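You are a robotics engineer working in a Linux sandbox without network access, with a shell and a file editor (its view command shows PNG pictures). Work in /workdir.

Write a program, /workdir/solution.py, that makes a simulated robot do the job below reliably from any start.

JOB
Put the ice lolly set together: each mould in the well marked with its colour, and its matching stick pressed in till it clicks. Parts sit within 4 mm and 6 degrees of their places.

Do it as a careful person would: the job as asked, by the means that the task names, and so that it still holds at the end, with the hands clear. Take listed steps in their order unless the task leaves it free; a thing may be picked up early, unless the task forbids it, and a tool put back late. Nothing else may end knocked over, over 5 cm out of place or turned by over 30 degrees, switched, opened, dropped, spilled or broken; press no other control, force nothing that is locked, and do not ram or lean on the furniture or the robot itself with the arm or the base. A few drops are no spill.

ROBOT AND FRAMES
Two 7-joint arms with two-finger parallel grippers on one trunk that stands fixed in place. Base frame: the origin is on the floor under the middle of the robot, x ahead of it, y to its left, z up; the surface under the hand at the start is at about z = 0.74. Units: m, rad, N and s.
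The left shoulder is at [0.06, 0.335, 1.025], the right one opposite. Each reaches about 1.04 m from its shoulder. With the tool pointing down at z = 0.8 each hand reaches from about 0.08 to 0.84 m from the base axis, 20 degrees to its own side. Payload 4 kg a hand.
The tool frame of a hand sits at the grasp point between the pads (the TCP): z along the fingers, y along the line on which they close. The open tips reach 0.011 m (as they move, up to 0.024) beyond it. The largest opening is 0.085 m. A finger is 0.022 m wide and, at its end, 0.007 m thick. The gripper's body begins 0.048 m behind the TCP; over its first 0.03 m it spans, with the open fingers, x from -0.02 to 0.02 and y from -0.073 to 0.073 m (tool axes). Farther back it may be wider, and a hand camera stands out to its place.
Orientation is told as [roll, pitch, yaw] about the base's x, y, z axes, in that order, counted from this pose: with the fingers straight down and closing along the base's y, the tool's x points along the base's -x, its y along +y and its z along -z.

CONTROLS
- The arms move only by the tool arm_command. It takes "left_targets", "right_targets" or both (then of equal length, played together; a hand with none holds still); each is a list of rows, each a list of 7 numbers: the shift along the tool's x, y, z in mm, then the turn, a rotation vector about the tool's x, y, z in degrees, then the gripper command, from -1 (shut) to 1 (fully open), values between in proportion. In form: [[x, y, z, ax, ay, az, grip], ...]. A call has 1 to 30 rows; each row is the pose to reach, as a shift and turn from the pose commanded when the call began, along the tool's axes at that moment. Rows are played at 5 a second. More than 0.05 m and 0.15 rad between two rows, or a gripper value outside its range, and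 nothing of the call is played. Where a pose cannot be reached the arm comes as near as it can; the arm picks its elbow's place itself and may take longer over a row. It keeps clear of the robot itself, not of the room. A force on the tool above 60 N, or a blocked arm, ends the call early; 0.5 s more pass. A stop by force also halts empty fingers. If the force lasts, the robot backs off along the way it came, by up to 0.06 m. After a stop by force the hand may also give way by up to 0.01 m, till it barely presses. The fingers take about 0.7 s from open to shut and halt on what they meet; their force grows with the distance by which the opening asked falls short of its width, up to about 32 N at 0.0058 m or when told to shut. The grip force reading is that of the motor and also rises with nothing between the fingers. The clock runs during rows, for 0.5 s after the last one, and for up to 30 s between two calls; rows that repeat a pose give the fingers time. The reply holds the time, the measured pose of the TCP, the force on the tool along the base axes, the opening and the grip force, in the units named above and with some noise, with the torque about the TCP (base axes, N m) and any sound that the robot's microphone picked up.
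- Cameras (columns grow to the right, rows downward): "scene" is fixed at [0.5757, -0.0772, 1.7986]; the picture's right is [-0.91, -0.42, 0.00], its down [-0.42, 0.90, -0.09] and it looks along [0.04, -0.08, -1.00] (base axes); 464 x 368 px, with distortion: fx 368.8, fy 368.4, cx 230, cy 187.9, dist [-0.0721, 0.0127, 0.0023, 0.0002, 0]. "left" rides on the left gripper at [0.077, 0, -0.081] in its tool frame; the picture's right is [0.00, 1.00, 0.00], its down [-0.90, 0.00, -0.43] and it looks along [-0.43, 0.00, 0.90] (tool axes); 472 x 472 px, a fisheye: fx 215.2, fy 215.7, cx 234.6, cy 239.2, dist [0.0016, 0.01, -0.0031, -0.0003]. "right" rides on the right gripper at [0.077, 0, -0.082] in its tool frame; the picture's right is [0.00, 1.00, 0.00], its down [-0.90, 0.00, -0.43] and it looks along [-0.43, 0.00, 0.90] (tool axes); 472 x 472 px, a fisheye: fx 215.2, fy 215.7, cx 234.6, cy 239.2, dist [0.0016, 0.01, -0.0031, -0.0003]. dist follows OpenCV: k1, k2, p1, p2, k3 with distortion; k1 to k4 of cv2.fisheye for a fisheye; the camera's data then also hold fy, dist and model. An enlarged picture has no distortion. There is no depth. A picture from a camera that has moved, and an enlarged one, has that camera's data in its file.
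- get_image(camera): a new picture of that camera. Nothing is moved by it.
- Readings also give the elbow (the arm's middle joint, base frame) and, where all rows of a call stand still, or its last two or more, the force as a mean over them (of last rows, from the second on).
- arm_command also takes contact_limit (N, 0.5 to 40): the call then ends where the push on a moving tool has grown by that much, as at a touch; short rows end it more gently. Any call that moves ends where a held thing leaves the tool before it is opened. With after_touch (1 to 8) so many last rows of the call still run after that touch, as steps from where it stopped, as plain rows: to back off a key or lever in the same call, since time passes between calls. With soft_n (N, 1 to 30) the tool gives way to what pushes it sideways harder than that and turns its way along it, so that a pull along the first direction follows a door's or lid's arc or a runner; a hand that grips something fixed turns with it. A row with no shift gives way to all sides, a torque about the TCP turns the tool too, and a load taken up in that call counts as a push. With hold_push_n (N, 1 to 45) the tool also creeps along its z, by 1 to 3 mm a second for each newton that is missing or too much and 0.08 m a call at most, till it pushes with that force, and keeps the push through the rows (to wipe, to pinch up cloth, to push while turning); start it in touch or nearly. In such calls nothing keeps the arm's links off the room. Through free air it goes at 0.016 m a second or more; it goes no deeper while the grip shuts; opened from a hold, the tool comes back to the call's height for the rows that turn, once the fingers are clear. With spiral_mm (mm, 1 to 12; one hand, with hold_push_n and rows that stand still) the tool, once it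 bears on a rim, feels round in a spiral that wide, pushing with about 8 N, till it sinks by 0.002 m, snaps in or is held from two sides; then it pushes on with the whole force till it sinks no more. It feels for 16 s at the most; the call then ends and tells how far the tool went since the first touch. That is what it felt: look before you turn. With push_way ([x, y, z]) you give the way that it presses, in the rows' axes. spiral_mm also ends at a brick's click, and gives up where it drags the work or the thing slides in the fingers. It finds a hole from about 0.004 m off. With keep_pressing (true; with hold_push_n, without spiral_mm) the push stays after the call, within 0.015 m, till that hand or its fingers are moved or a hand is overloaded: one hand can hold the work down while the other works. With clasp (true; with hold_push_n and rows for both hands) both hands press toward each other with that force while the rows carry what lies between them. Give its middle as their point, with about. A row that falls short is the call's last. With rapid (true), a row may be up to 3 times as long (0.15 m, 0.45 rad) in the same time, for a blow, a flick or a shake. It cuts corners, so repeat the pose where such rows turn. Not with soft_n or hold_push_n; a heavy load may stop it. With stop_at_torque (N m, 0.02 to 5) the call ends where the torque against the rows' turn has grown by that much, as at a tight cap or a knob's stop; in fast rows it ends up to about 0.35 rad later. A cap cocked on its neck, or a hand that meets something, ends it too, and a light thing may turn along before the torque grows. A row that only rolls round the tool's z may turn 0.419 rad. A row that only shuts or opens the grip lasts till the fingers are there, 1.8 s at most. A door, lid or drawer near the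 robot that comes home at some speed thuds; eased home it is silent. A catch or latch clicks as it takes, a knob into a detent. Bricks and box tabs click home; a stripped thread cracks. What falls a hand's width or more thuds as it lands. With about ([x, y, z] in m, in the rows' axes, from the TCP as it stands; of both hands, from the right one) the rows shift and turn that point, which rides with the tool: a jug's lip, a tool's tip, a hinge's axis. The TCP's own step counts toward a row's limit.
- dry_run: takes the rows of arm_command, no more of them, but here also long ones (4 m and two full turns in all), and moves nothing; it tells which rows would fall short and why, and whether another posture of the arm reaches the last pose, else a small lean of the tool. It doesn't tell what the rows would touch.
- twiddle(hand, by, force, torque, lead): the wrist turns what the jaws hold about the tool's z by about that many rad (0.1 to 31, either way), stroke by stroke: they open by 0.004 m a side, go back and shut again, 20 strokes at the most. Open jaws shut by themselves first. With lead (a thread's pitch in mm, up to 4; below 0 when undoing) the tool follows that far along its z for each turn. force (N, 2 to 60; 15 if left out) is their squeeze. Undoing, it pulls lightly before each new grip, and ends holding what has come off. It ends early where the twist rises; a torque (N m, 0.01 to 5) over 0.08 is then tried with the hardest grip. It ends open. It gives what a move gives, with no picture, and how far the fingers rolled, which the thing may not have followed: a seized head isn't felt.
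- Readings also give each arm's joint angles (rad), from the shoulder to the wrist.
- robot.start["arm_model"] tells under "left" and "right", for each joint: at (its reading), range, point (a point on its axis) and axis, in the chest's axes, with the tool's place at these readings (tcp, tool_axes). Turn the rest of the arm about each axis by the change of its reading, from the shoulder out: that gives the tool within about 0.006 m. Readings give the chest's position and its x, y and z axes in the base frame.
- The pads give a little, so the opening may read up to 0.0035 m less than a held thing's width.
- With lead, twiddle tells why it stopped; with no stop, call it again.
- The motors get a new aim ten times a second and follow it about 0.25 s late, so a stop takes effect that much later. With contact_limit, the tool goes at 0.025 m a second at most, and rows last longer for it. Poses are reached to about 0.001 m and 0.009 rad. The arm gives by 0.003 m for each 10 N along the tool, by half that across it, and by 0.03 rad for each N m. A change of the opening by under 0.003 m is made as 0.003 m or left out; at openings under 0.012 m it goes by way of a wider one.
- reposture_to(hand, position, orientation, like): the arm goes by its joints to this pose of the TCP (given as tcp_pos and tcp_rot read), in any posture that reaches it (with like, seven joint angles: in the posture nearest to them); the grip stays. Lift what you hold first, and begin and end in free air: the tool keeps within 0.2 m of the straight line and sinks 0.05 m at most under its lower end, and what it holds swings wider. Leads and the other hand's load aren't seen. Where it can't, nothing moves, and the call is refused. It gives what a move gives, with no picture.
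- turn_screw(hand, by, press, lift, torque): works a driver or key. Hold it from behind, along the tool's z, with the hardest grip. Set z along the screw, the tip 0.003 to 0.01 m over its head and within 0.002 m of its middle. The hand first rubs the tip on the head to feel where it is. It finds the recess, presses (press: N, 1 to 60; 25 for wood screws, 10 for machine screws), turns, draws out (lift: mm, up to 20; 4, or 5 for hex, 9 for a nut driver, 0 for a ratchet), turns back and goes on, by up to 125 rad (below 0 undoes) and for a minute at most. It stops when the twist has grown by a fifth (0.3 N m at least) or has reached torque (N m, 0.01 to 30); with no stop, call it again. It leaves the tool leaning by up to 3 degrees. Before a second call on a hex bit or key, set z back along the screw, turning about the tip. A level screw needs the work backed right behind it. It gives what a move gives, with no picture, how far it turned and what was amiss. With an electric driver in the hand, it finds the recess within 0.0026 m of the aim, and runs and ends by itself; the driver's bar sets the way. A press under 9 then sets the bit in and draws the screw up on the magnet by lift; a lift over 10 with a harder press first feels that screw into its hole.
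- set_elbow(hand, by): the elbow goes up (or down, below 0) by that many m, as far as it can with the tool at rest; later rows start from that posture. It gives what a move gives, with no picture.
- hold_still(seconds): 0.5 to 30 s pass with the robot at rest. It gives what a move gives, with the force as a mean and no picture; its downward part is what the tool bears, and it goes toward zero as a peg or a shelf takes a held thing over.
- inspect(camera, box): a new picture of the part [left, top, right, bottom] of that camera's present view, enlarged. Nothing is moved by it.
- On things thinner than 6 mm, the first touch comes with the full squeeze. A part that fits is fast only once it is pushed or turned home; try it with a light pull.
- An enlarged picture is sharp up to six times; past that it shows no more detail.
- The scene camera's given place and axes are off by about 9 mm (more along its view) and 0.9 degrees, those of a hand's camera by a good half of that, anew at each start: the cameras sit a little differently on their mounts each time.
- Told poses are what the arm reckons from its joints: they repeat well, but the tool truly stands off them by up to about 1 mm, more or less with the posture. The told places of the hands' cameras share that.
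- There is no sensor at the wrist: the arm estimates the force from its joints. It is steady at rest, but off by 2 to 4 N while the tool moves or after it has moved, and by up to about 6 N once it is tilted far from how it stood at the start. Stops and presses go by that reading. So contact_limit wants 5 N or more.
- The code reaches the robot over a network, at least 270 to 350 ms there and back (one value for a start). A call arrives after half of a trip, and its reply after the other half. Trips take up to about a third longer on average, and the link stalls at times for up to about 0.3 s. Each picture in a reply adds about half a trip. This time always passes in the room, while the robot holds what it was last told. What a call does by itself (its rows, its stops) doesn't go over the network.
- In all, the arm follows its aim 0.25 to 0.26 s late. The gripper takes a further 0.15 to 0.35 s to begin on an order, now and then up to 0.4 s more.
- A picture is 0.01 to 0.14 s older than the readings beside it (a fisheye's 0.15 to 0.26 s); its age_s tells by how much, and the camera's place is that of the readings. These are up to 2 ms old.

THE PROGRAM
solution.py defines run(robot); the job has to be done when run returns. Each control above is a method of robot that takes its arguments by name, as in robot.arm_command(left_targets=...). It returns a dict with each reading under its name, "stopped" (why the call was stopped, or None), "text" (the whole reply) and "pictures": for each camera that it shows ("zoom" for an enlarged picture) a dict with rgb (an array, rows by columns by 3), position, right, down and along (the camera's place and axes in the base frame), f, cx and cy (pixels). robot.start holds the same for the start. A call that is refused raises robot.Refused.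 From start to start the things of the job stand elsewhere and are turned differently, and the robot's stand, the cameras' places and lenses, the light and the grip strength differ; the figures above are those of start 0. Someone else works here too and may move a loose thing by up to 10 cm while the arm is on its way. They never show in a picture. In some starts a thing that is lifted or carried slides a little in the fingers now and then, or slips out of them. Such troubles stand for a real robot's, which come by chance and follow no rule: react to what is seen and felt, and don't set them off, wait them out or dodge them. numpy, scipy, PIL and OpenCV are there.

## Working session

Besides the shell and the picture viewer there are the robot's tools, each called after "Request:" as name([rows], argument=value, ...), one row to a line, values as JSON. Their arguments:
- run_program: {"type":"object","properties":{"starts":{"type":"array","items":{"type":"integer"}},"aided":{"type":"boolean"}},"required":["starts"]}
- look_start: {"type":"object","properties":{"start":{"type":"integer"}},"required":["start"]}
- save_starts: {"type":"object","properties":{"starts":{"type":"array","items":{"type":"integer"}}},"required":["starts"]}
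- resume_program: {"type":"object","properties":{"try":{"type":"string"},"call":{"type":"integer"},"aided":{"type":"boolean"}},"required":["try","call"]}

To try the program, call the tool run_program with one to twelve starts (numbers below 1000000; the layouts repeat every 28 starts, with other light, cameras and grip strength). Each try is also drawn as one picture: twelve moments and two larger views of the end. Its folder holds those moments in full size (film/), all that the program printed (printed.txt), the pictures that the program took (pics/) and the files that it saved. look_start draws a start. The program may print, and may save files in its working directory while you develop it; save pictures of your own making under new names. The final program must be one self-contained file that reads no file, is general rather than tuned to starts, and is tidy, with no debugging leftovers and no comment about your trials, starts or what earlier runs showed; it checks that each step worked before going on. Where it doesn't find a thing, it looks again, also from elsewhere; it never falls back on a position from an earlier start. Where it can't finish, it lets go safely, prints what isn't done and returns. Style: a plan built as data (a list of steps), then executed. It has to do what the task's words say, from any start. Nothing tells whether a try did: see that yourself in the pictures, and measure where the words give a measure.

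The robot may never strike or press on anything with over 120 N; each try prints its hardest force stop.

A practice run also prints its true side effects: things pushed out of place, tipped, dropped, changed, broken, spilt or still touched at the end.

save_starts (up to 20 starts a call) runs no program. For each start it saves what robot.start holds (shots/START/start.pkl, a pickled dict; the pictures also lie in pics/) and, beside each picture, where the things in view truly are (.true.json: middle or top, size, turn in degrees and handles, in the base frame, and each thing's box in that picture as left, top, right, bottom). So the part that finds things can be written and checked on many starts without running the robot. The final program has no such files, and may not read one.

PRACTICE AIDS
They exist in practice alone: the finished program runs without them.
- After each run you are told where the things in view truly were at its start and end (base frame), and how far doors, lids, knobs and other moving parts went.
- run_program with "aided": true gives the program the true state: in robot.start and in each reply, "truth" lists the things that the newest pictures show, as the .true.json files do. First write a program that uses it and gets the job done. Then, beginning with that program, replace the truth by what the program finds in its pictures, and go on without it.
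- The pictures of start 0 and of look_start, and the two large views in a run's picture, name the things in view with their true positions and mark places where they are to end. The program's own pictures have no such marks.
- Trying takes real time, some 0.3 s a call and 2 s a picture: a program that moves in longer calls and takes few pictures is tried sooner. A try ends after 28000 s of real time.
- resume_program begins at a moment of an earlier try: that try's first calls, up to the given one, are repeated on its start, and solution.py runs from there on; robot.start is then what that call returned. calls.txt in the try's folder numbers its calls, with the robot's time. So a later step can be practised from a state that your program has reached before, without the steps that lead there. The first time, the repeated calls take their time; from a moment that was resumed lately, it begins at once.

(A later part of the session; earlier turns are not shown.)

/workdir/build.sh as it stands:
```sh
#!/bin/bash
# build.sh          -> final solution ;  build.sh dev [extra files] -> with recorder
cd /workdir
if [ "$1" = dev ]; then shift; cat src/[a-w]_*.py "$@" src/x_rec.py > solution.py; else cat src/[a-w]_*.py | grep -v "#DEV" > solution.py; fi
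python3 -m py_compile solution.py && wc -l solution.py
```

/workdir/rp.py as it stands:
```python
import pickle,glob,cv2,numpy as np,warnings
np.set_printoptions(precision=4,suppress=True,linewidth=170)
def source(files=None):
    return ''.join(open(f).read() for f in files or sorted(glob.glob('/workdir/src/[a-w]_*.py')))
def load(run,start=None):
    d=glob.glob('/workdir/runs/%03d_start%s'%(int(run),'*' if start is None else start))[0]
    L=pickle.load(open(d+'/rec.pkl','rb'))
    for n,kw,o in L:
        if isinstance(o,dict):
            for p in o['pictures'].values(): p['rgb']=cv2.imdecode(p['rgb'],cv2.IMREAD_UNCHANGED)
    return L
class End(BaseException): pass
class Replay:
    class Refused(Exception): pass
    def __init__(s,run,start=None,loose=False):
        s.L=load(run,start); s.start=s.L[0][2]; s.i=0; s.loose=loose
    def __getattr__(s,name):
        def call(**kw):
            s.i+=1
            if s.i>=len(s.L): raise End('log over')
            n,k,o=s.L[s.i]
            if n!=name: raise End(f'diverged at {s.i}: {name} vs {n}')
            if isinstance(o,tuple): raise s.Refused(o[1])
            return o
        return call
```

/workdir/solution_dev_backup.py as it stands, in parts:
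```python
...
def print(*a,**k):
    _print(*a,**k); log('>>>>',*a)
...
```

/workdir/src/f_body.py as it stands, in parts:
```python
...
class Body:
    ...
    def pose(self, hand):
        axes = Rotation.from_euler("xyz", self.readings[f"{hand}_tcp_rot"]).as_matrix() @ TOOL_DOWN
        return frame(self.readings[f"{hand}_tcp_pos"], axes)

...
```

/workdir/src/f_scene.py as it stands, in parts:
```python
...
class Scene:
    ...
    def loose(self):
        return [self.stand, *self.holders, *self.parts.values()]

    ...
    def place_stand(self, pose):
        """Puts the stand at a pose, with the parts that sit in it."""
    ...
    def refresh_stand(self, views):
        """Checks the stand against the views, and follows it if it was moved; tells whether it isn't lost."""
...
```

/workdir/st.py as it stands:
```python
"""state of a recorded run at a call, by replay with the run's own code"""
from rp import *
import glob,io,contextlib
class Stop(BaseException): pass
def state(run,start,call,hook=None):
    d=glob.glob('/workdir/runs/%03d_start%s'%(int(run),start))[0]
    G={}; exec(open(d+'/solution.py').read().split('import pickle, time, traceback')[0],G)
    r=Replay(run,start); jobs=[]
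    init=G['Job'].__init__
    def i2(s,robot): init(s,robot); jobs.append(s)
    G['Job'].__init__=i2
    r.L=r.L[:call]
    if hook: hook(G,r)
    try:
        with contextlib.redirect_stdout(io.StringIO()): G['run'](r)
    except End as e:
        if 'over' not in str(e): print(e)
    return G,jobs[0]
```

```bash
cd /workdir && cat > t12.py <<'EOF'
"""offline: new stand fit/tracking on recorded refresh views, with perturbed beliefs. t12.py RUN START"""
import os; os.environ['OPENBLAS_NUM_THREADS']='1'
from st import *
import sys,copy,time
N={}; exec(source(),N); N['log']=lambda *a:None
def convert(sc):
    s=N['Scene'](); s.well_colours=sc.well_colours
    for a,b in zip([s.leaflet,*s.loose()],[sc.leaflet,*sc.loose()]):
        a.pose=None if b.pose is None else b.pose.copy(); a.seated=b.seated; a.clicked=b.clicked
    return s
CASES=[]
def hook(G,r):
    S=G['Scene']; rf=S.refresh
    def refresh(s,views,held=None):
        before=convert(s); rf(s,views,held); CASES.append((r.i,before,views,None if held is None else (held.kind,held.colour),convert(s)))
    S.refresh=refresh
run,st=sys.argv[1:3]
G,job=state(run,st,100000,hook)
rng=np.random.default_rng(0)
for i,before,views,held,after in CASES[:12]:
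    if before.stand.pose is None or after.stand.pose is None: continue
    o='%d views %d seated %d:'%(i,len(views),sum(p.seated for p in before.parts.values()))
    for k in range(4):
        s=copy.deepcopy(before); t0=time.process_time()
        if k:
            a=rng.random()*7; d=rng.uniform(.02,.1); P=s.stand.pose
            s.place_stand(N['level'](P[0,3]+d*np.cos(a),P[1,3]+d*np.sin(a),N['heading'](P)+rng.normal(0,.4),P[2,3]))
        ok=s.refresh_stand(N['nearest'](views,s.stand)); g=N['gap'](s.stand.pose,after.stand.pose)
        o+=' [%s %.1fmm %.1fdeg %.0fs]'%(ok,g[0]*1000,np.degrees(g[1]),time.process_time()-t0)
    print(o,flush=True)
EOF
(timeout 570 python3 t12.py 16 6 > v/t12a.txt 2>&1 &  timeout 570 python3 t12.py 16 14 > v/t12b.txt 2>&1; wait); cat v/t12a.txt v/t12b.txt
```

```text
87 views 10 seated 0: [True 0.5mm 0.0deg 0s] [True 0.5mm 0.0deg 0s] [True 0.5mm 0.0deg 0s] [True 0.5mm 0.0deg 0s]
346 views 10 seated 6: [True 0.3mm 0.0deg 0s] [True 0.3mm 0.0deg 1s] [True 0.3mm 0.0deg 1s] [True 0.3mm 0.1deg 1s]
659 views 3 seated 2: [True 0.4mm 0.0deg 0s] [True 0.3mm 0.0deg 0s] [True 0.3mm 0.0deg 0s] [True 0.3mm 0.0deg 0s]
92 views 10 seated 0: [True 0.4mm 0.2deg 0s] [True 0.4mm 0.2deg 0s] [True 0.4mm 0.2deg 0s] [True 0.4mm 0.2deg 0s]
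440 views 10 seated 7: [True 1.3mm 0.0deg 0s] [True 1.3mm 0.0deg 1s] [True 1.3mm 0.0deg 1s] [True 1.3mm 0.0deg 1s]
545 views 10 seated 7: [True 1.3mm 0.0deg 0s] [True 1.3mm 0.1deg 1s] [True 1.3mm 0.1deg 1s] [True 1.3mm 0.1deg 1s]
710 views 3 seated 10: [True 0.7mm 0.1deg 0s] [True 0.7mm 0.1deg 1s] [True 0.7mm 0.1deg 1s] [True 0.7mm 0.1deg 1s]
809 views 3 seated 12: [True 0.6mm 0.1deg 0s] [True 0.6mm 0.2deg 1s] [True 0.6mm 0.2deg 1s] [True 0.6mm 0.2deg 1s]
```

```bash
cd /workdir && ./build.sh dev && python3 -c "
print([28*(1000+977*i)+l for i,l in enumerate(range(17,28))])"
```

```text
1963 solution.py
[28017, 55374, 82731, 110088, 137445, 164802, 192159, 219516, 246873, 274230, 301587]
```

Request:
run_program(starts=[28017,55374,82731,110088,137445,164802,192159,219516,246873,274230,301587,8], aided=true)

```text
start 28017: the program ran to its end; ended at 1418 s after 619 calls; force stops 0; side effects: none; picture: runs/017_start28017/film.png
truly, at the start (base frame, m): lolly stand middle [0.469, -0.095, 0.76], turned -169.0 degrees; red lolly mould middle [0.784, 0.039, 0.782], turned 89.0 degrees; orange lolly mould middle [0.604, -0.256, 0.782], turned -16.0 degrees; yellow lolly mould middle [0.7, -0.279, 0.782], turned 70.0 degrees; green lolly mould middle [0.653, 0.048, 0.782], turned 81.0 degrees; blue lolly mould middle [0.659, -0.12, 0.782], turned 41.0 degrees; purple lolly mould middle [0.448, 0.057, 0.782], turned -8.0 degrees; red lolly stick middle [0.503, -0.277, 0.76], turned 9.0 degrees; orange lolly stick middle [0.558, 0.171, 0.76], turned -82.0 degrees; yellow lolly stick middle [0.733, 0.309, 0.76], turned -90.0 degrees; green lolly stick middle [0.757, -0.379, 0.76], turned 133.0 degrees; blue lolly stick middle [0.384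, -0.346, 0.76], turned 40.0 degrees; purple lolly stick middle [0.647, 0.454, 0.76], turned -171.0 degrees; stick holder middle [0.56, 0.35, 0.772], turned -90.0 degrees; stick holder middle [0.56, -0.53, 0.772], turned -90.0 degrees
truly, at the end (base frame, m): lolly stand middle [0.47, -0.095, 0.76], turned -169.0 degrees; red lolly mould middle [0.538, -0.053, 0.786], turned 11.0 degrees; orange lolly mould middle [0.465, -0.067, 0.786], turned 11.0 degrees; yellow lolly mould middle [0.391, -0.081, 0.786], turned 11.0 degrees; green lolly mould middle [0.551, -0.117, 0.786], turned 11.0 degrees; blue lolly mould middle [0.477, -0.131, 0.786], turned 11.0 degrees; purple lolly mould middle [0.404, -0.146, 0.786], turned 11.0 degrees; red lolly stick middle [0.539, -0.053, 0.819], turned -169.0 degrees; orange lolly stick middle [0.465, -0.067, 0.819], turned -169.0 degrees; yellow lolly stick middle [0.391, -0.081, 0.819], turned -168.0 degrees; green lolly stick middle [0.551, -0.117, 0.819], turned -170.0 degrees; blue lolly stick middle [0.477, -0.131, 0.819], turned -169.0 degrees; purple lolly stick middle [0.404, -0.145, 0.819], turned -169.0 degrees; stick holder middle [0.56, -0.53, 0.772], turned -90.0 degrees
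seat mould orange: the orange mould slipped out of the fingers
All moulds are in their wells, and all sticks clicked in.
calls 620 cpu 44

start 55374: the program ran to its end; ended at 1255 s after 573 calls; force stops 0; side effects: none; picture: runs/017_start55374/film.png
truly, at the start (base frame, m): lolly stand middle [0.604, -0.254, 0.76], turned -137.0 degrees; red lolly mould middle [0.352, -0.072, 0.782], turned 160.0 degrees; orange lolly mould middle [0.616, -0.453, 0.782], turned 142.0 degrees; yellow lolly mould middle [0.457, -0.576, 0.782], turned -96.0 degrees; green lolly mould middle [0.476, 0.104, 0.782], turned -71.0 degrees; blue lolly mould middle [0.556, 0.121, 0.782], turned 133.0 degrees; purple lolly mould middle [0.43, -0.245, 0.782], turned 87.0 degrees; red lolly stick middle [0.581, -0.781, 0.76], turned -160.0 degrees; orange lolly stick middle [0.573, -0.036, 0.76], turned 108.0 degrees; yellow lolly stick middle [0.36, 0.103, 0.76], turned 22.0 degrees; green lolly stick middle [0.38, -0.338, 0.76], turned -152.0 degrees; blue lolly stick middle [0.308, -0.694, 0.76], turned -96.0 degrees; purple lolly stick middle [0.643, 0.095, 0.76], turned -2.0 degrees; stick holder middle [0.624, -0.657, 0.772], turned -75.0 degrees; stick holder middle [0.56, 0.25, 0.772], turned -90.0 degrees
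truly, at the end (base frame, m): lolly stand middle [0.606, -0.254, 0.76], turned -137.0 degrees; red lolly mould middle [0.641, -0.181, 0.786], turned 43.0 degrees; orange lolly mould middle [0.585, -0.232, 0.786], turned -137.0 degrees; yellow lolly mould middle [0.531, -0.284, 0.786], turned -136.0 degrees; green lolly mould middle [0.686, -0.229, 0.786], turned -137.0 degrees; blue lolly mould middle [0.631, -0.281, 0.786], turned 43.0 degrees; purple lolly mould middle [0.576, -0.332, 0.786], turned 43.0 degrees; red lolly stick middle [0.641, -0.18, 0.819], turned -137.0 degrees; orange lolly stick middle [0.586, -0.232, 0.819], turned 44.0 degrees; yellow lolly stick middle [0.532, -0.284, 0.819], turned 44.0 degrees; green lolly stick middle [0.686, -0.228, 0.819], turned 43.0 degrees; blue lolly stick middle [0.632, -0.28, 0.819], turned 44.0 degrees; purple lolly stick middle [0.576, -0.331, 0.819], turned 43.0 degrees; stick holder middle [0.624, -0.657, 0.772], turned -75.0 degrees
All moulds are in their wells, and all sticks clicked in.
calls 574 cpu 39

start 82731: the program ran to its end; ended at 1413 s after 661 calls; force stops 0; side effects: none; picture: runs/017_start82731/film.png
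truly, at the start (base frame, m): lolly stand middle [0.423, -0.109, 0.76], turned -120.0 degrees; red lolly mould middle [0.707, -0.024, 0.782], turned -153.0 degrees; orange lolly mould middle [0.334, -0.394, 0.782], turned -104.0 degrees; yellow lolly mould middle [0.508, 0.071, 0.782], turned 104.0 degrees; green lolly mould middle [0.62, -0.017, 0.782], turned 26.0 degrees; blue lolly mould middle [0.713, 0.265, 0.782], turned 88.0 degrees; purple lolly mould middle [0.466, -0.297, 0.782], turned -98.0 degrees; red lolly stick middle [0.707, -0.264, 0.76], turned 31.0 degrees; orange lolly stick middle [0.611, 0.186, 0.76], turned -84.0 degrees; yellow lolly stick middle [0.566, 0.303, 0.8], turned -112.0 degrees; green lolly stick middle [0.42, -0.535, 0.76], turned -154.0 degrees; blue lolly stick middle [0.566, -0.35, 0.76], turned -105.0 degrees; purple lolly stick middle [0.555, 0.461, 0.76], turned -48.0 degrees; stick holder middle [0.572, 0.341, 0.772], turned -89.0 degrees
truly, at the end (base frame, m): lolly stand middle [0.423, -0.11, 0.76], turned -120.0 degrees; red lolly mould middle [0.434, -0.03, 0.786], turned 60.0 degrees; orange lolly mould middle [0.396, -0.096, 0.786], turned -120.0 degrees; yellow lolly mould middle [0.359, -0.161, 0.786], turned 60.0 degrees; green lolly mould middle [0.491, -0.063, 0.786], turned -120.0 degrees; blue lolly mould middle [0.454, -0.128, 0.786], turned 60.0 degrees; purple lolly mould middle [0.417, -0.193, 0.786], turned -120.0 degrees; red lolly stick middle [0.434, -0.03, 0.819], turned 60.0 degrees; orange lolly stick middle [0.396, -0.095, 0.819], turned 60.0 degrees; yellow lolly stick middle [0.359, -0.161, 0.819], turned -120.0 degrees; green lolly stick middle [0.491, -0.063, 0.819], turned 61.0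 degrees; blue lolly stick middle [0.454, -0.129, 0.819], turned 61.0 degrees; purple lolly stick middle [0.417, -0.192, 0.819], turned -120.0 degrees; stick holder middle [0.56, -0.53, 0.772], turned -90.0 degrees
seat stick purple: the purple stick slipped out of the fingers
All moulds are in their wells, and all sticks clicked in.
calls 662 cpu 47

start 110088: the program ran to its end; ended at 1328 s after 601 calls; force stops 0; side effects: none; picture: runs/017_start110088/film.png
truly, at the start (base frame, m): lolly stand middle [0.562, -0.228, 0.76], turned -2.0 degrees; red lolly mould middle [0.502, 0.026, 0.782], turned 106.0 degrees; orange lolly mould middle [0.466, -0.349, 0.782], turned -54.0 degrees; yellow lolly mould middle [0.458, -0.56, 0.782], turned 178.0 degrees; green lolly mould middle [0.684, -0.029, 0.782], turned 72.0 degrees; blue lolly mould middle [0.36, 0.041, 0.782], turned -21.0 degrees; purple lolly mould middle [0.356, -0.591, 0.782], turned 83.0 degrees; red lolly stick middle [0.476, -0.466, 0.76], turned 117.0 degrees; orange lolly stick middle [0.501, 0.12, 0.76], turned -104.0 degrees; yellow lolly stick middle [0.362, -0.144, 0.76], turned 146.0 degrees; green lolly stick middle [0.752, -0.553, 0.76], turned 134.0 degrees; blue lolly stick middle [0.599, -0.492, 0.76], turned 63.0 degrees; purple lolly stick middle [0.742, 0.086, 0.76], turned 114.0 degrees; stick holder middle [0.56, -0.68, 0.772], turned -90.0 degrees; stick holder middle [0.56, 0.2, 0.772], turned -90.0 degrees
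truly, at the end (base frame, m): lolly stand middle [0.563, -0.228, 0.76], turned -2.0 degrees; red lolly mould middle [0.487, -0.256, 0.787], turned 178.0 degrees; orange lolly mould middle [0.562, -0.258, 0.786], turned -2.0 degrees; yellow lolly mould middle [0.637, -0.261, 0.786], turned 178.0 degrees; green lolly mould middle [0.489, -0.19, 0.786], turned -2.0 degrees; blue lolly mould middle [0.564, -0.192, 0.786], turned 178.0 degrees; purple lolly mould middle [0.639, -0.195, 0.786], turned -2.0 degrees; red lolly stick middle [0.487, -0.256, 0.819], turned 179.0 degrees; orange lolly stick middle [0.563, -0.258, 0.819], turned 178.0 degrees; yellow lolly stick middle [0.638, -0.261, 0.819], turned 178.0 degrees; green lolly stick middle [0.49, -0.19, 0.819], turned 178.0 degrees; blue lolly stick middle [0.564, -0.192, 0.819], turned 178.0 degrees; purple lolly stick middle [0.64, -0.195, 0.819], turned 178.0 degrees; stick holder middle [0.56, -0.68, 0.772], turned -90.0 degrees
All moulds are in their wells, and all sticks clicked in.
calls 602 cpu 44

start 137445: the program ran to its end; ended at 1430 s after 465 calls; force stops 0; side effects: none; picture: runs/017_start137445/film.png
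truly, at the start (base frame, m): lolly stand middle [0.666, -0.167, 0.76], turned 29.0 degrees; red lolly mould middle [0.756, 0.009, 0.782], turned 4.0 degrees; orange lolly mould middle [0.62, -0.421, 0.782], turned 37.0 degrees; yellow lolly mould middle [0.406, -0.222, 0.782], turned -81.0 degrees; green lolly mould middle [0.642, 0.168, 0.782], turned -170.0 degrees; blue lolly mould middle [0.438, -0.034, 0.782], turned -121.0 degrees; purple lolly mould middle [0.666, -0.33, 0.782], turned 11.0 degrees; red lolly stick middle [0.541, -0.659, 0.76], turned -95.0 degrees; orange lolly stick middle [0.53, 0.397, 0.76], turned 54.0 degrees; yellow lolly stick middle [0.507, 0.106, 0.76], turned 139.0 degrees; green lolly stick middle [0.767, -0.478, 0.76], turned -16.0 degrees; blue lolly stick middle [0.483, -0.426, 0.76], turned 72.0 degrees; purple lolly stick middle [0.648, 0.022, 0.76], turned 109.0 degrees; stick holder middle [0.61, 0.3, 0.772], turned -90.0 degrees; stick holder middle [0.61, -0.58, 0.772], turned -90.0 degrees
truly, at the end (base frame, m): lolly stand middle [0.666, -0.167, 0.76], turned 29.0 degrees; red lolly mould middle [0.756, 0.009, 0.782], turned 4.0 degrees; orange lolly mould middle [0.62, -0.421, 0.782], turned 37.0 degrees; yellow lolly mould middle [0.406, -0.222, 0.782], turned -81.0 degrees; green lolly mould middle [0.642, 0.168, 0.782], turned -170.0 degrees; blue lolly mould middle [0.438, -0.034, 0.782], turned -121.0 degrees; purple lolly mould middle [0.666, -0.33, 0.782], turned 11.0 degrees; red lolly stick middle [0.541, -0.659, 0.76], turned -95.0 degrees; orange lolly stick middle [0.53, 0.397, 0.76], turned 54.0 degrees; yellow lolly stick middle [0.507, 0.106, 0.76], turned 139.0 degrees; green lolly stick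 middle [0.767, -0.478, 0.76], turned -16.0 degrees; blue lolly stick middle [0.483, -0.426, 0.76], turned 72.0 degrees; purple lolly stick middle [0.648, 0.022, 0.76], turned 109.0 degrees; stick holder middle [0.61, -0.58, 0.772], turned -90.0 degrees
calibrate left: the left camera's views of the stand don't agree
calibrate left: the left camera's views of the stand don't agree
calibrate left: the left camera's views of the stand don't agree
calibrate left: the left camera's views of the stand don't agree
calibrate left: the left camera's views of the stand don't agree
Not in place: purple mould, blue mould, green mould, yellow mould, orange mould, red mould, purple stick, blue stick, green stick, yellow stick, orange stick, red stick.
calls 466 cpu 14

start 164802: the program ran to its end; ended at 2099 s after 925 calls; force stops 0; side effects: lolly red stick is still touched; picture: runs/017_start164802/film.png
truly, at the start (base frame, m): lolly stand middle [0.606, -0.126, 0.76], turned 94.0 degrees; red lolly mould middle [0.743, -0.195, 0.782], turned 73.0 degrees; orange lolly mould middle [0.65, -0.308, 0.782], turned -63.0 degrees; yellow lolly mould middle [0.517, -0.366, 0.782], turned 45.0 degrees; green lolly mould middle [0.62, 0.065, 0.782], turned -117.0 degrees; blue lolly mould middle [0.754, -0.111, 0.782], turned -99.0 degrees; purple lolly mould middle [0.456, 0.031, 0.782], turned 68.0 degrees; red lolly stick middle [0.58, -0.441, 0.76], turned 90.0 degrees; orange lolly stick middle [0.705, 0.279, 0.76], turned -90.0 degrees; yellow lolly stick middle [0.573, 0.187, 0.76], turned -84.0 degrees; green lolly stick middle [0.641, -0.643, 0.76], turned -100.0 degrees; blue lolly stick middle [0.714, -0.489, 0.76], turned 77.0 degrees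; purple lolly stick middle [0.404, 0.265, 0.76], turned -88.0 degrees; stick holder middle [0.61, 0.35, 0.772], turned -90.0 degrees
truly, at the end (base frame, m): lolly stand middle [0.606, -0.126, 0.76], turned 94.0 degrees; red lolly mould middle [0.642, -0.197, 0.786], turned 94.0 degrees; orange lolly mould middle [0.636, -0.124, 0.786], turned 94.0 degrees; yellow lolly mould middle [0.63, -0.049, 0.786], turned 94.0 degrees; green lolly mould middle [0.577, -0.203, 0.786], turned -86.0 degrees; blue lolly mould middle [0.57, -0.128, 0.786], turned -86.0 degrees; purple lolly mould middle [0.564, -0.054, 0.786], turned 95.0 degrees; red lolly stick middle [0.501, -0.383, 0.81], turned -147.0 degrees; orange lolly stick middle [0.636, -0.125, 0.819], turned -86.0 degrees; yellow lolly stick middle [0.63, -0.048, 0.819], turned 94.0 degrees; green lolly stick middle [0.577, -0.204, 0.819], turned 94.0 degrees; blue lolly stick middle [0.57, -0.128, 0.819], turned 94.0 degrees; purple lolly stick middle [0.565, -0.054, 0.819], turned 95.0 degrees; stick holder middle [0.61, -0.53, 0.772], turned -90.0 degrees
seat stick orange: the orange stick slipped out of the fingers
seat stick orange: the orange stick slipped out of the fingers
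seat stick orange: the orange stick slipped out of the fingers
seat stick red: the red stick slipped out of the fingers
seat stick red: the red stick slipped out of the fingers
seat stick red: the red stick slipped out of the fingers
seat stick red: the red stick slipped out of the fingers
seat stick red: the red stick slipped out of the fingers
seat stick blue: the blue stick slipped out of the fingers
seat stick red: there is no free way for the right arm
seat stick red: there is no free way for the right arm
seat stick red: there is no free way for the right arm
seat stick red: there is no free way for the right arm
seat stick red: there is no free way for the right arm
inspect: there is no free way for the right arm
inspect: there is no free way for the right arm
inspect: there is no free way for the right arm
inspect: there is no free way for the right arm
inspect: there is no free way for the right arm
review: there is no free way for the right arm
review: there is no free way for the right arm
review: there is no free way for the right arm
review: there is no free way for the right arm
review: there is no free way for the right arm
park: there is no free way for the right arm
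park: there is no free way for the right arm
park: there is no free way for the right arm
park: there is no free way for the right arm
park: there is no free way for the right arm
Not in place: red stick.
calls 926 cpu 99

start 192159: the program ran to its end; ended at 1367 s after 606 calls; force stops 0; side effects: none; picture: runs/017_start192159/film.png
truly, at the start (base frame, m): lolly stand middle [0.498, -0.217, 0.76], turned 164.0 degrees; red lolly mould middle [0.749, 0.031, 0.782], turned -104.0 degrees; orange lolly mould middle [0.714, -0.133, 0.782], turned -54.0 degrees; yellow lolly mould middle [0.56, -0.511, 0.782], turned 118.0 degrees; green lolly mould middle [0.675, -0.333, 0.782], turned -158.0 degrees; blue lolly mould middle [0.84, 0.143, 0.782], turned -82.0 degrees; purple lolly mould middle [0.744, -0.283, 0.782], turned -52.0 degrees; red lolly stick middle [0.718, -0.467, 0.76], turned 43.0 degrees; orange lolly stick middle [0.386, 0.0, 0.76], turned 110.0 degrees; yellow lolly stick middle [0.635, -0.052, 0.76], turned -79.0 degrees; green lolly stick middle [0.399, -0.584, 0.76], turned -87.0 degrees; blue lolly stick middle [0.485, -0.385, 0.76], turned -26.0 degrees; purple lolly stick middle [0.602, 0.072, 0.76], turned -26.0 degrees; stick holder middle [0.61, 0.2, 0.772], turned -90.0 degrees; stick holder middle [0.61, -0.68, 0.772], turned -90.0 degrees
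truly, at the end (base frame, m): lolly stand middle [0.499, -0.217, 0.76], turned 164.0 degrees; red lolly mould middle [0.58, -0.21, 0.786], turned 164.0 degrees; orange lolly mould middle [0.508, -0.189, 0.786], turned -16.0 degrees; yellow lolly mould middle [0.436, -0.168, 0.786], turned 164.0 degrees; green lolly mould middle [0.561, -0.272, 0.786], turned 164.0 degrees; blue lolly mould middle [0.49, -0.252, 0.786], turned 164.0 degrees; purple lolly mould middle [0.418, -0.232, 0.786], turned 164.0 degrees; red lolly stick middle [0.581, -0.21, 0.819], turned -16.0 degrees; orange lolly stick middle [0.508, -0.189, 0.819], turned -16.0 degrees; yellow lolly stick middle [0.436, -0.168, 0.819], turned -16.0 degrees; green lolly stick middle [0.562, -0.272, 0.819], turned -16.0 degrees; blue lolly stick middle [0.49, -0.252, 0.819], turned 164.0 degrees; purple lolly stick middle [0.417, -0.231, 0.819], turned 164.0 degrees; stick holder middle [0.61, -0.68, 0.772], turned -90.0 degrees
seat stick red: the red stick slipped out of the fingers
seat stick green: the green stick slipped out of the fingers
All moulds are in their wells, and all sticks clicked in.
calls 607 cpu 43

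start 219516: the program ran to its end; ended at 1615 s after 694 calls; force stops 0; side effects: none; picture: runs/017_start219516/film.png
truly, at the start (base frame, m): lolly stand middle [0.665, -0.087, 0.76], turned -157.0 degrees; red lolly mould middle [0.438, -0.19, 0.782], turned 171.0 degrees; orange lolly mould middle [0.726, -0.269, 0.782], turned 86.0 degrees; yellow lolly mould middle [0.506, -0.44, 0.782], turned -76.0 degrees; green lolly mould middle [0.607, 0.167, 0.782], turned 34.0 degrees; blue lolly mould middle [0.736, 0.102, 0.782], turned 3.0 degrees; purple lolly mould middle [0.67, -0.501, 0.782], turned -162.0 degrees; red lolly stick middle [0.471, -0.272, 0.76], turned 121.0 degrees; orange lolly stick middle [0.483, 0.384, 0.76], turned -18.0 degrees; yellow lolly stick middle [0.38, -0.066, 0.76], turned 95.0 degrees; green lolly stick middle [0.362, -0.476, 0.76], turned -43.0 degrees; blue lolly stick middle [0.743, -0.697, 0.76], turned 143.0 degrees; purple lolly stick middle [0.694, 0.405, 0.76], turned 52.0 degrees; stick holder middle [0.61, 0.3, 0.772], turned -90.0 degrees; stick holder middle [0.61, -0.58, 0.772], turned -90.0 degrees
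truly, at the end (base frame, m): lolly stand middle [0.666, -0.087, 0.76], turned -157.0 degrees; red lolly mould middle [0.725, -0.03, 0.786], turned 23.0 degrees; orange lolly mould middle [0.655, -0.059, 0.786], turned 22.0 degrees; yellow lolly mould middle [0.586, -0.088, 0.786], turned 23.0 degrees; green lolly mould middle [0.749, -0.092, 0.786], turned 23.0 degrees; blue lolly mould middle [0.681, -0.12, 0.786], turned 23.0 degrees; purple lolly mould middle [0.611, -0.149, 0.786], turned 22.0 degrees; red lolly stick middle [0.725, -0.03, 0.819], turned 23.0 degrees; orange lolly stick middle [0.656, -0.059, 0.819], turned 23.0 degrees; yellow lolly stick middle [0.586, -0.088, 0.819], turned 23.0 degrees; green lolly stick middle [0.749, -0.092, 0.819], turned 23.0 degrees; blue lolly stick middle [0.681, -0.12, 0.819], turned 23.0 degrees; purple lolly stick middle [0.611, -0.149, 0.819], turned 22.0 degrees; stick holder middle [0.61, -0.58, 0.772], turned -90.0 degrees
seat stick blue: the blue stick slipped out of the fingers
All moulds are in their wells, and all sticks clicked in.
calls 695 cpu 61

start 246873: the program ran to its end; ended at 1205 s after 524 calls; force stops 0; side effects: none; picture: runs/017_start246873/film.png
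truly, at the start (base frame, m): lolly stand middle [0.595, -0.091, 0.76], turned -84.0 degrees; red lolly mould middle [0.458, -0.105, 0.782], turned 25.0 degrees; orange lolly mould middle [0.393, -0.391, 0.782], turned 67.0 degrees; yellow lolly mould middle [0.491, -0.372, 0.782], turned -151.0 degrees; green lolly mould middle [0.741, -0.132, 0.782], turned 43.0 degrees; blue lolly mould middle [0.363, 0.003, 0.782], turned 18.0 degrees; purple lolly mould middle [0.565, -0.422, 0.782], turned -166.0 degrees; red lolly stick middle [0.636, -0.313, 0.76], turned -60.0 degrees; orange lolly stick middle [0.508, 0.108, 0.76], turned -109.0 degrees; yellow lolly stick middle [0.41, 0.082, 0.76], turned -83.0 degrees; green lolly stick middle [0.525, -0.552, 0.76], turned -101.0 degrees; blue lolly stick middle [0.413, -0.703, 0.76], turned -119.0 degrees; purple lolly stick middle [0.649, 0.138, 0.76], turned -55.0 degrees; stick holder middle [0.56, 0.25, 0.772], turned -90.0 degrees; stick holder middle [0.56, -0.63, 0.772], turned -90.0 degrees
truly, at the end (base frame, m): lolly stand middle [0.595, -0.091, 0.76], turned -84.0 degrees; red lolly mould middle [0.558, -0.02, 0.786], turned -84.0 degrees; orange lolly mould middle [0.566, -0.094, 0.786], turned 96.0 degrees; yellow lolly mould middle [0.572, -0.169, 0.786], turned 96.0 degrees; green lolly mould middle [0.624, -0.012, 0.786], turned 96.0 degrees; blue lolly mould middle [0.631, -0.087, 0.786], turned 96.0 degrees; purple lolly mould middle [0.639, -0.162, 0.786], turned -84.0 degrees; red lolly stick middle [0.558, -0.019, 0.819], turned 96.0 degrees; orange lolly stick middle [0.566, -0.094, 0.819], turned 96.0 degrees; yellow lolly stick middle [0.572, -0.169, 0.819], turned 97.0 degrees; green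 lolly stick middle [0.624, -0.012, 0.819], turned 96.0 degrees; blue lolly stick middle [0.631, -0.087, 0.819], turned 96.0 degrees; purple lolly stick middle [0.639, -0.162, 0.819], turned 96.0 degrees; stick holder middle [0.56, -0.63, 0.772], turned -90.0 degrees
All moulds are in their wells, and all sticks clicked in.
calls 525 cpu 33

start 274230: the program ran to its end; ended at 1507 s after 662 calls; force stops 0; side effects: none; picture: runs/017_start274230/film.png
truly, at the start (base frame, m): lolly stand middle [0.705, -0.087, 0.76], turned -34.0 degrees; red lolly mould middle [0.507, 0.088, 0.782], turned -126.0 degrees; orange lolly mould middle [0.581, -0.272, 0.782], turned 65.0 degrees; yellow lolly mould middle [0.603, -0.39, 0.782], turned 111.0 degrees; green lolly mould middle [0.446, 0.189, 0.782], turned 124.0 degrees; blue lolly mould middle [0.811, 0.282, 0.782], turned 7.0 degrees; purple lolly mould middle [0.471, -0.07, 0.782], turned -99.0 degrees; red lolly stick middle [0.722, -0.328, 0.76], turned 6.0 degrees; orange lolly stick middle [0.545, 0.221, 0.76], turned -122.0 degrees; yellow lolly stick middle [0.743, 0.432, 0.76], turned 111.0 degrees; green lolly stick middle [0.488, -0.23, 0.76], turned 130.0 degrees; blue lolly stick middle [0.451, -0.576, 0.76], turned 58.0 degrees; purple lolly stick middle [0.795, 0.141, 0.76], turned -125.0 degrees; stick holder middle [0.66, 0.35, 0.772], turned -90.0 degrees
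truly, at the end (base frame, m): lolly stand middle [0.707, -0.087, 0.76], turned -34.0 degrees; red lolly mould middle [0.627, -0.07, 0.786], turned 146.0 degrees; orange lolly mould middle [0.691, -0.112, 0.786], turned -34.0 degrees; yellow lolly mould middle [0.753, -0.154, 0.786], turned 146.0 degrees; green lolly mould middle [0.665, -0.016, 0.786], turned -34.0 degrees; blue lolly mould middle [0.727, -0.057, 0.786], turned -34.0 degrees; purple lolly mould middle [0.79, -0.099, 0.786], turned -34.0 degrees; red lolly stick middle [0.628, -0.07, 0.819], turned 147.0 degrees; orange lolly stick middle [0.691, -0.113, 0.819], turned 147.0 degrees; yellow lolly stick middle [0.754, -0.154, 0.819], turned 146.0 degrees; green lolly stick middle [0.666, -0.016, 0.819], turned 147.0 degrees; blue lolly stick middle [0.728, -0.058, 0.819], turned 146.0 degrees; purple lolly stick middle [0.79, -0.099, 0.819], turned -34.0 degrees
All moulds are in their wells, and all sticks clicked in.
calls 663 cpu 50

start 301587: the program ran to its end; ended at 1902 s after 799 calls; force stops 0; side effects: none; picture: runs/017_start301587/film.png
truly, at the start (base frame, m): lolly stand middle [0.654, -0.067, 0.76], turned -11.0 degrees; red lolly mould middle [0.633, 0.162, 0.782], turned 134.0 degrees; orange lolly mould middle [0.642, -0.205, 0.782], turned 155.0 degrees; yellow lolly mould middle [0.646, -0.335, 0.782], turned -5.0 degrees; green lolly mould middle [0.529, 0.176, 0.782], turned 111.0 degrees; blue lolly mould middle [0.438, -0.098, 0.782], turned 132.0 degrees; purple lolly mould middle [0.374, -0.356, 0.782], turned 102.0 degrees; red lolly stick middle [0.792, -0.448, 0.76], turned 7.0 degrees; orange lolly stick middle [0.738, 0.133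, 0.76], turned 167.0 degrees; yellow lolly stick middle [0.576, 0.285, 0.76], turned -110.0 degrees; green lolly stick middle [0.812, -0.298, 0.76], turned 13.0 degrees; blue lolly stick middle [0.533, -0.223, 0.76], turned 177.0 degrees; purple lolly stick middle [0.723, 0.205, 0.76], turned -178.0 degrees; stick holder middle [0.56, -0.48, 0.772], turned -90.0 degrees; stick holder middle [0.56, 0.4, 0.772], turned -90.0 degrees; leaflet middle [0.926, 0.026, 0.873], turned -95.0 degrees
truly, at the end (base frame, m): lolly stand middle [0.655, -0.066, 0.76], turned -11.0 degrees; red lolly mould middle [0.576, -0.08, 0.786], turned 169.0 degrees; orange lolly mould middle [0.65, -0.095, 0.786], turned 169.0 degrees; yellow lolly mould middle [0.723, -0.11, 0.786], turned -12.0 degrees; green lolly mould middle [0.589, -0.016, 0.786], turned -11.0 degrees; blue lolly mould middle [0.663, -0.031, 0.786], turned -11.0 degrees; purple lolly mould middle [0.736, -0.045, 0.786], turned -12.0 degrees; red lolly stick middle [0.576, -0.081, 0.819], turned 169.0 degrees; orange lolly stick middle [0.65, -0.095, 0.819], turned 169.0 degrees; yellow lolly stick middle [0.724, -0.11, 0.819], turned 168.0 degrees; green lolly stick middle [0.59, -0.016, 0.819], turned -11.0 degrees; blue lolly stick middle [0.663, -0.031, 0.819], turned 169.0 degrees; purple lolly stick middle [0.737, -0.045, 0.819], turned 169.0 degrees; stick holder middle [0.56, -0.48, 0.772], turned -90.0 degrees; stick holder middle [0.56, 0.4, 0.772], turned -90.0 degrees
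seat stick blue: the yellow stick is not where it was
seat stick green: the wood holder is not where it was
seat stick yellow: the orange stick is not where it was
seat stick yellow: the wood holder is not where it was
All moulds are in their wells, and all sticks clicked in.
calls 800 cpu 78

start 8: the program ran to its end; ended at 1530 s after 691 calls; force stops 0; side effects: none; picture: runs/017_start8/film.png
truly, at the start (base frame, m): lolly stand middle [0.559, -0.091, 0.76], turned -89.0 degrees; red lolly mould middle [0.755, 0.047, 0.782], turned 133.0 degrees; orange lolly mould middle [0.318, -0.399, 0.782], turned 12.0 degrees; yellow lolly mould middle [0.674, -0.053, 0.782], turned 58.0 degrees; green lolly mould middle [0.486, 0.087, 0.782], turned -7.0 degrees; blue lolly mould middle [0.388, 0.218, 0.782], turned -23.0 degrees; purple lolly mould middle [0.401, -0.184, 0.782], turned -99.0 degrees; red lolly stick middle [0.371, -0.28, 0.76], turned -72.0 degrees; orange lolly stick middle [0.579, 0.159, 0.76], turned -104.0 degrees; yellow lolly stick middle [0.554, 0.473, 0.76], turned -149.0 degrees; green lolly stick middle [0.652, -0.288, 0.76], turned 93.0 degrees; blue lolly stick middle [0.422, -0.402, 0.76], turned -90.0 degrees; purple lolly stick middle [0.42, 0.368, 0.76], turned 148.0 degrees; stick holder middle [0.56, 0.35, 0.772], turned -90.0 degrees; stick holder middle [0.56, -0.53, 0.772], turned -90.0 degrees
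truly, at the end (base frame, m): lolly stand middle [0.56, -0.091, 0.76], turned -89.0 degrees; red lolly mould middle [0.529, -0.017, 0.786], turned 91.0 degrees; orange lolly mould middle [0.53, -0.091, 0.786], turned -89.0 degrees; yellow lolly mould middle [0.531, -0.166, 0.786], turned 91.0 degrees; green lolly mould middle [0.595, -0.016, 0.786], turned -89.0 degrees; blue lolly mould middle [0.596, -0.091, 0.786], turned -89.0 degrees; purple lolly mould middle [0.597, -0.165, 0.786], turned -89.0 degrees; red lolly stick middle [0.529, -0.017, 0.819], turned 91.0 degrees; orange lolly stick middle [0.53, -0.091, 0.819], turned 91.0 degrees; yellow lolly stick middle [0.531, -0.166, 0.819], turned 91.0 degrees; green lolly stick middle [0.595, -0.017, 0.819], turned 91.0 degrees; blue lolly stick middle [0.596, -0.092, 0.819], turned 91.0 degrees; purple lolly stick middle [0.597, -0.166, 0.819], turned 91.0 degrees; stick holder middle [0.56, -0.53, 0.772], turned -90.0 degrees
seat mould blue: the blue mould slipped out of the fingers
All moulds are in their wells, and all sticks clicked in.
calls 692 cpu 53
```

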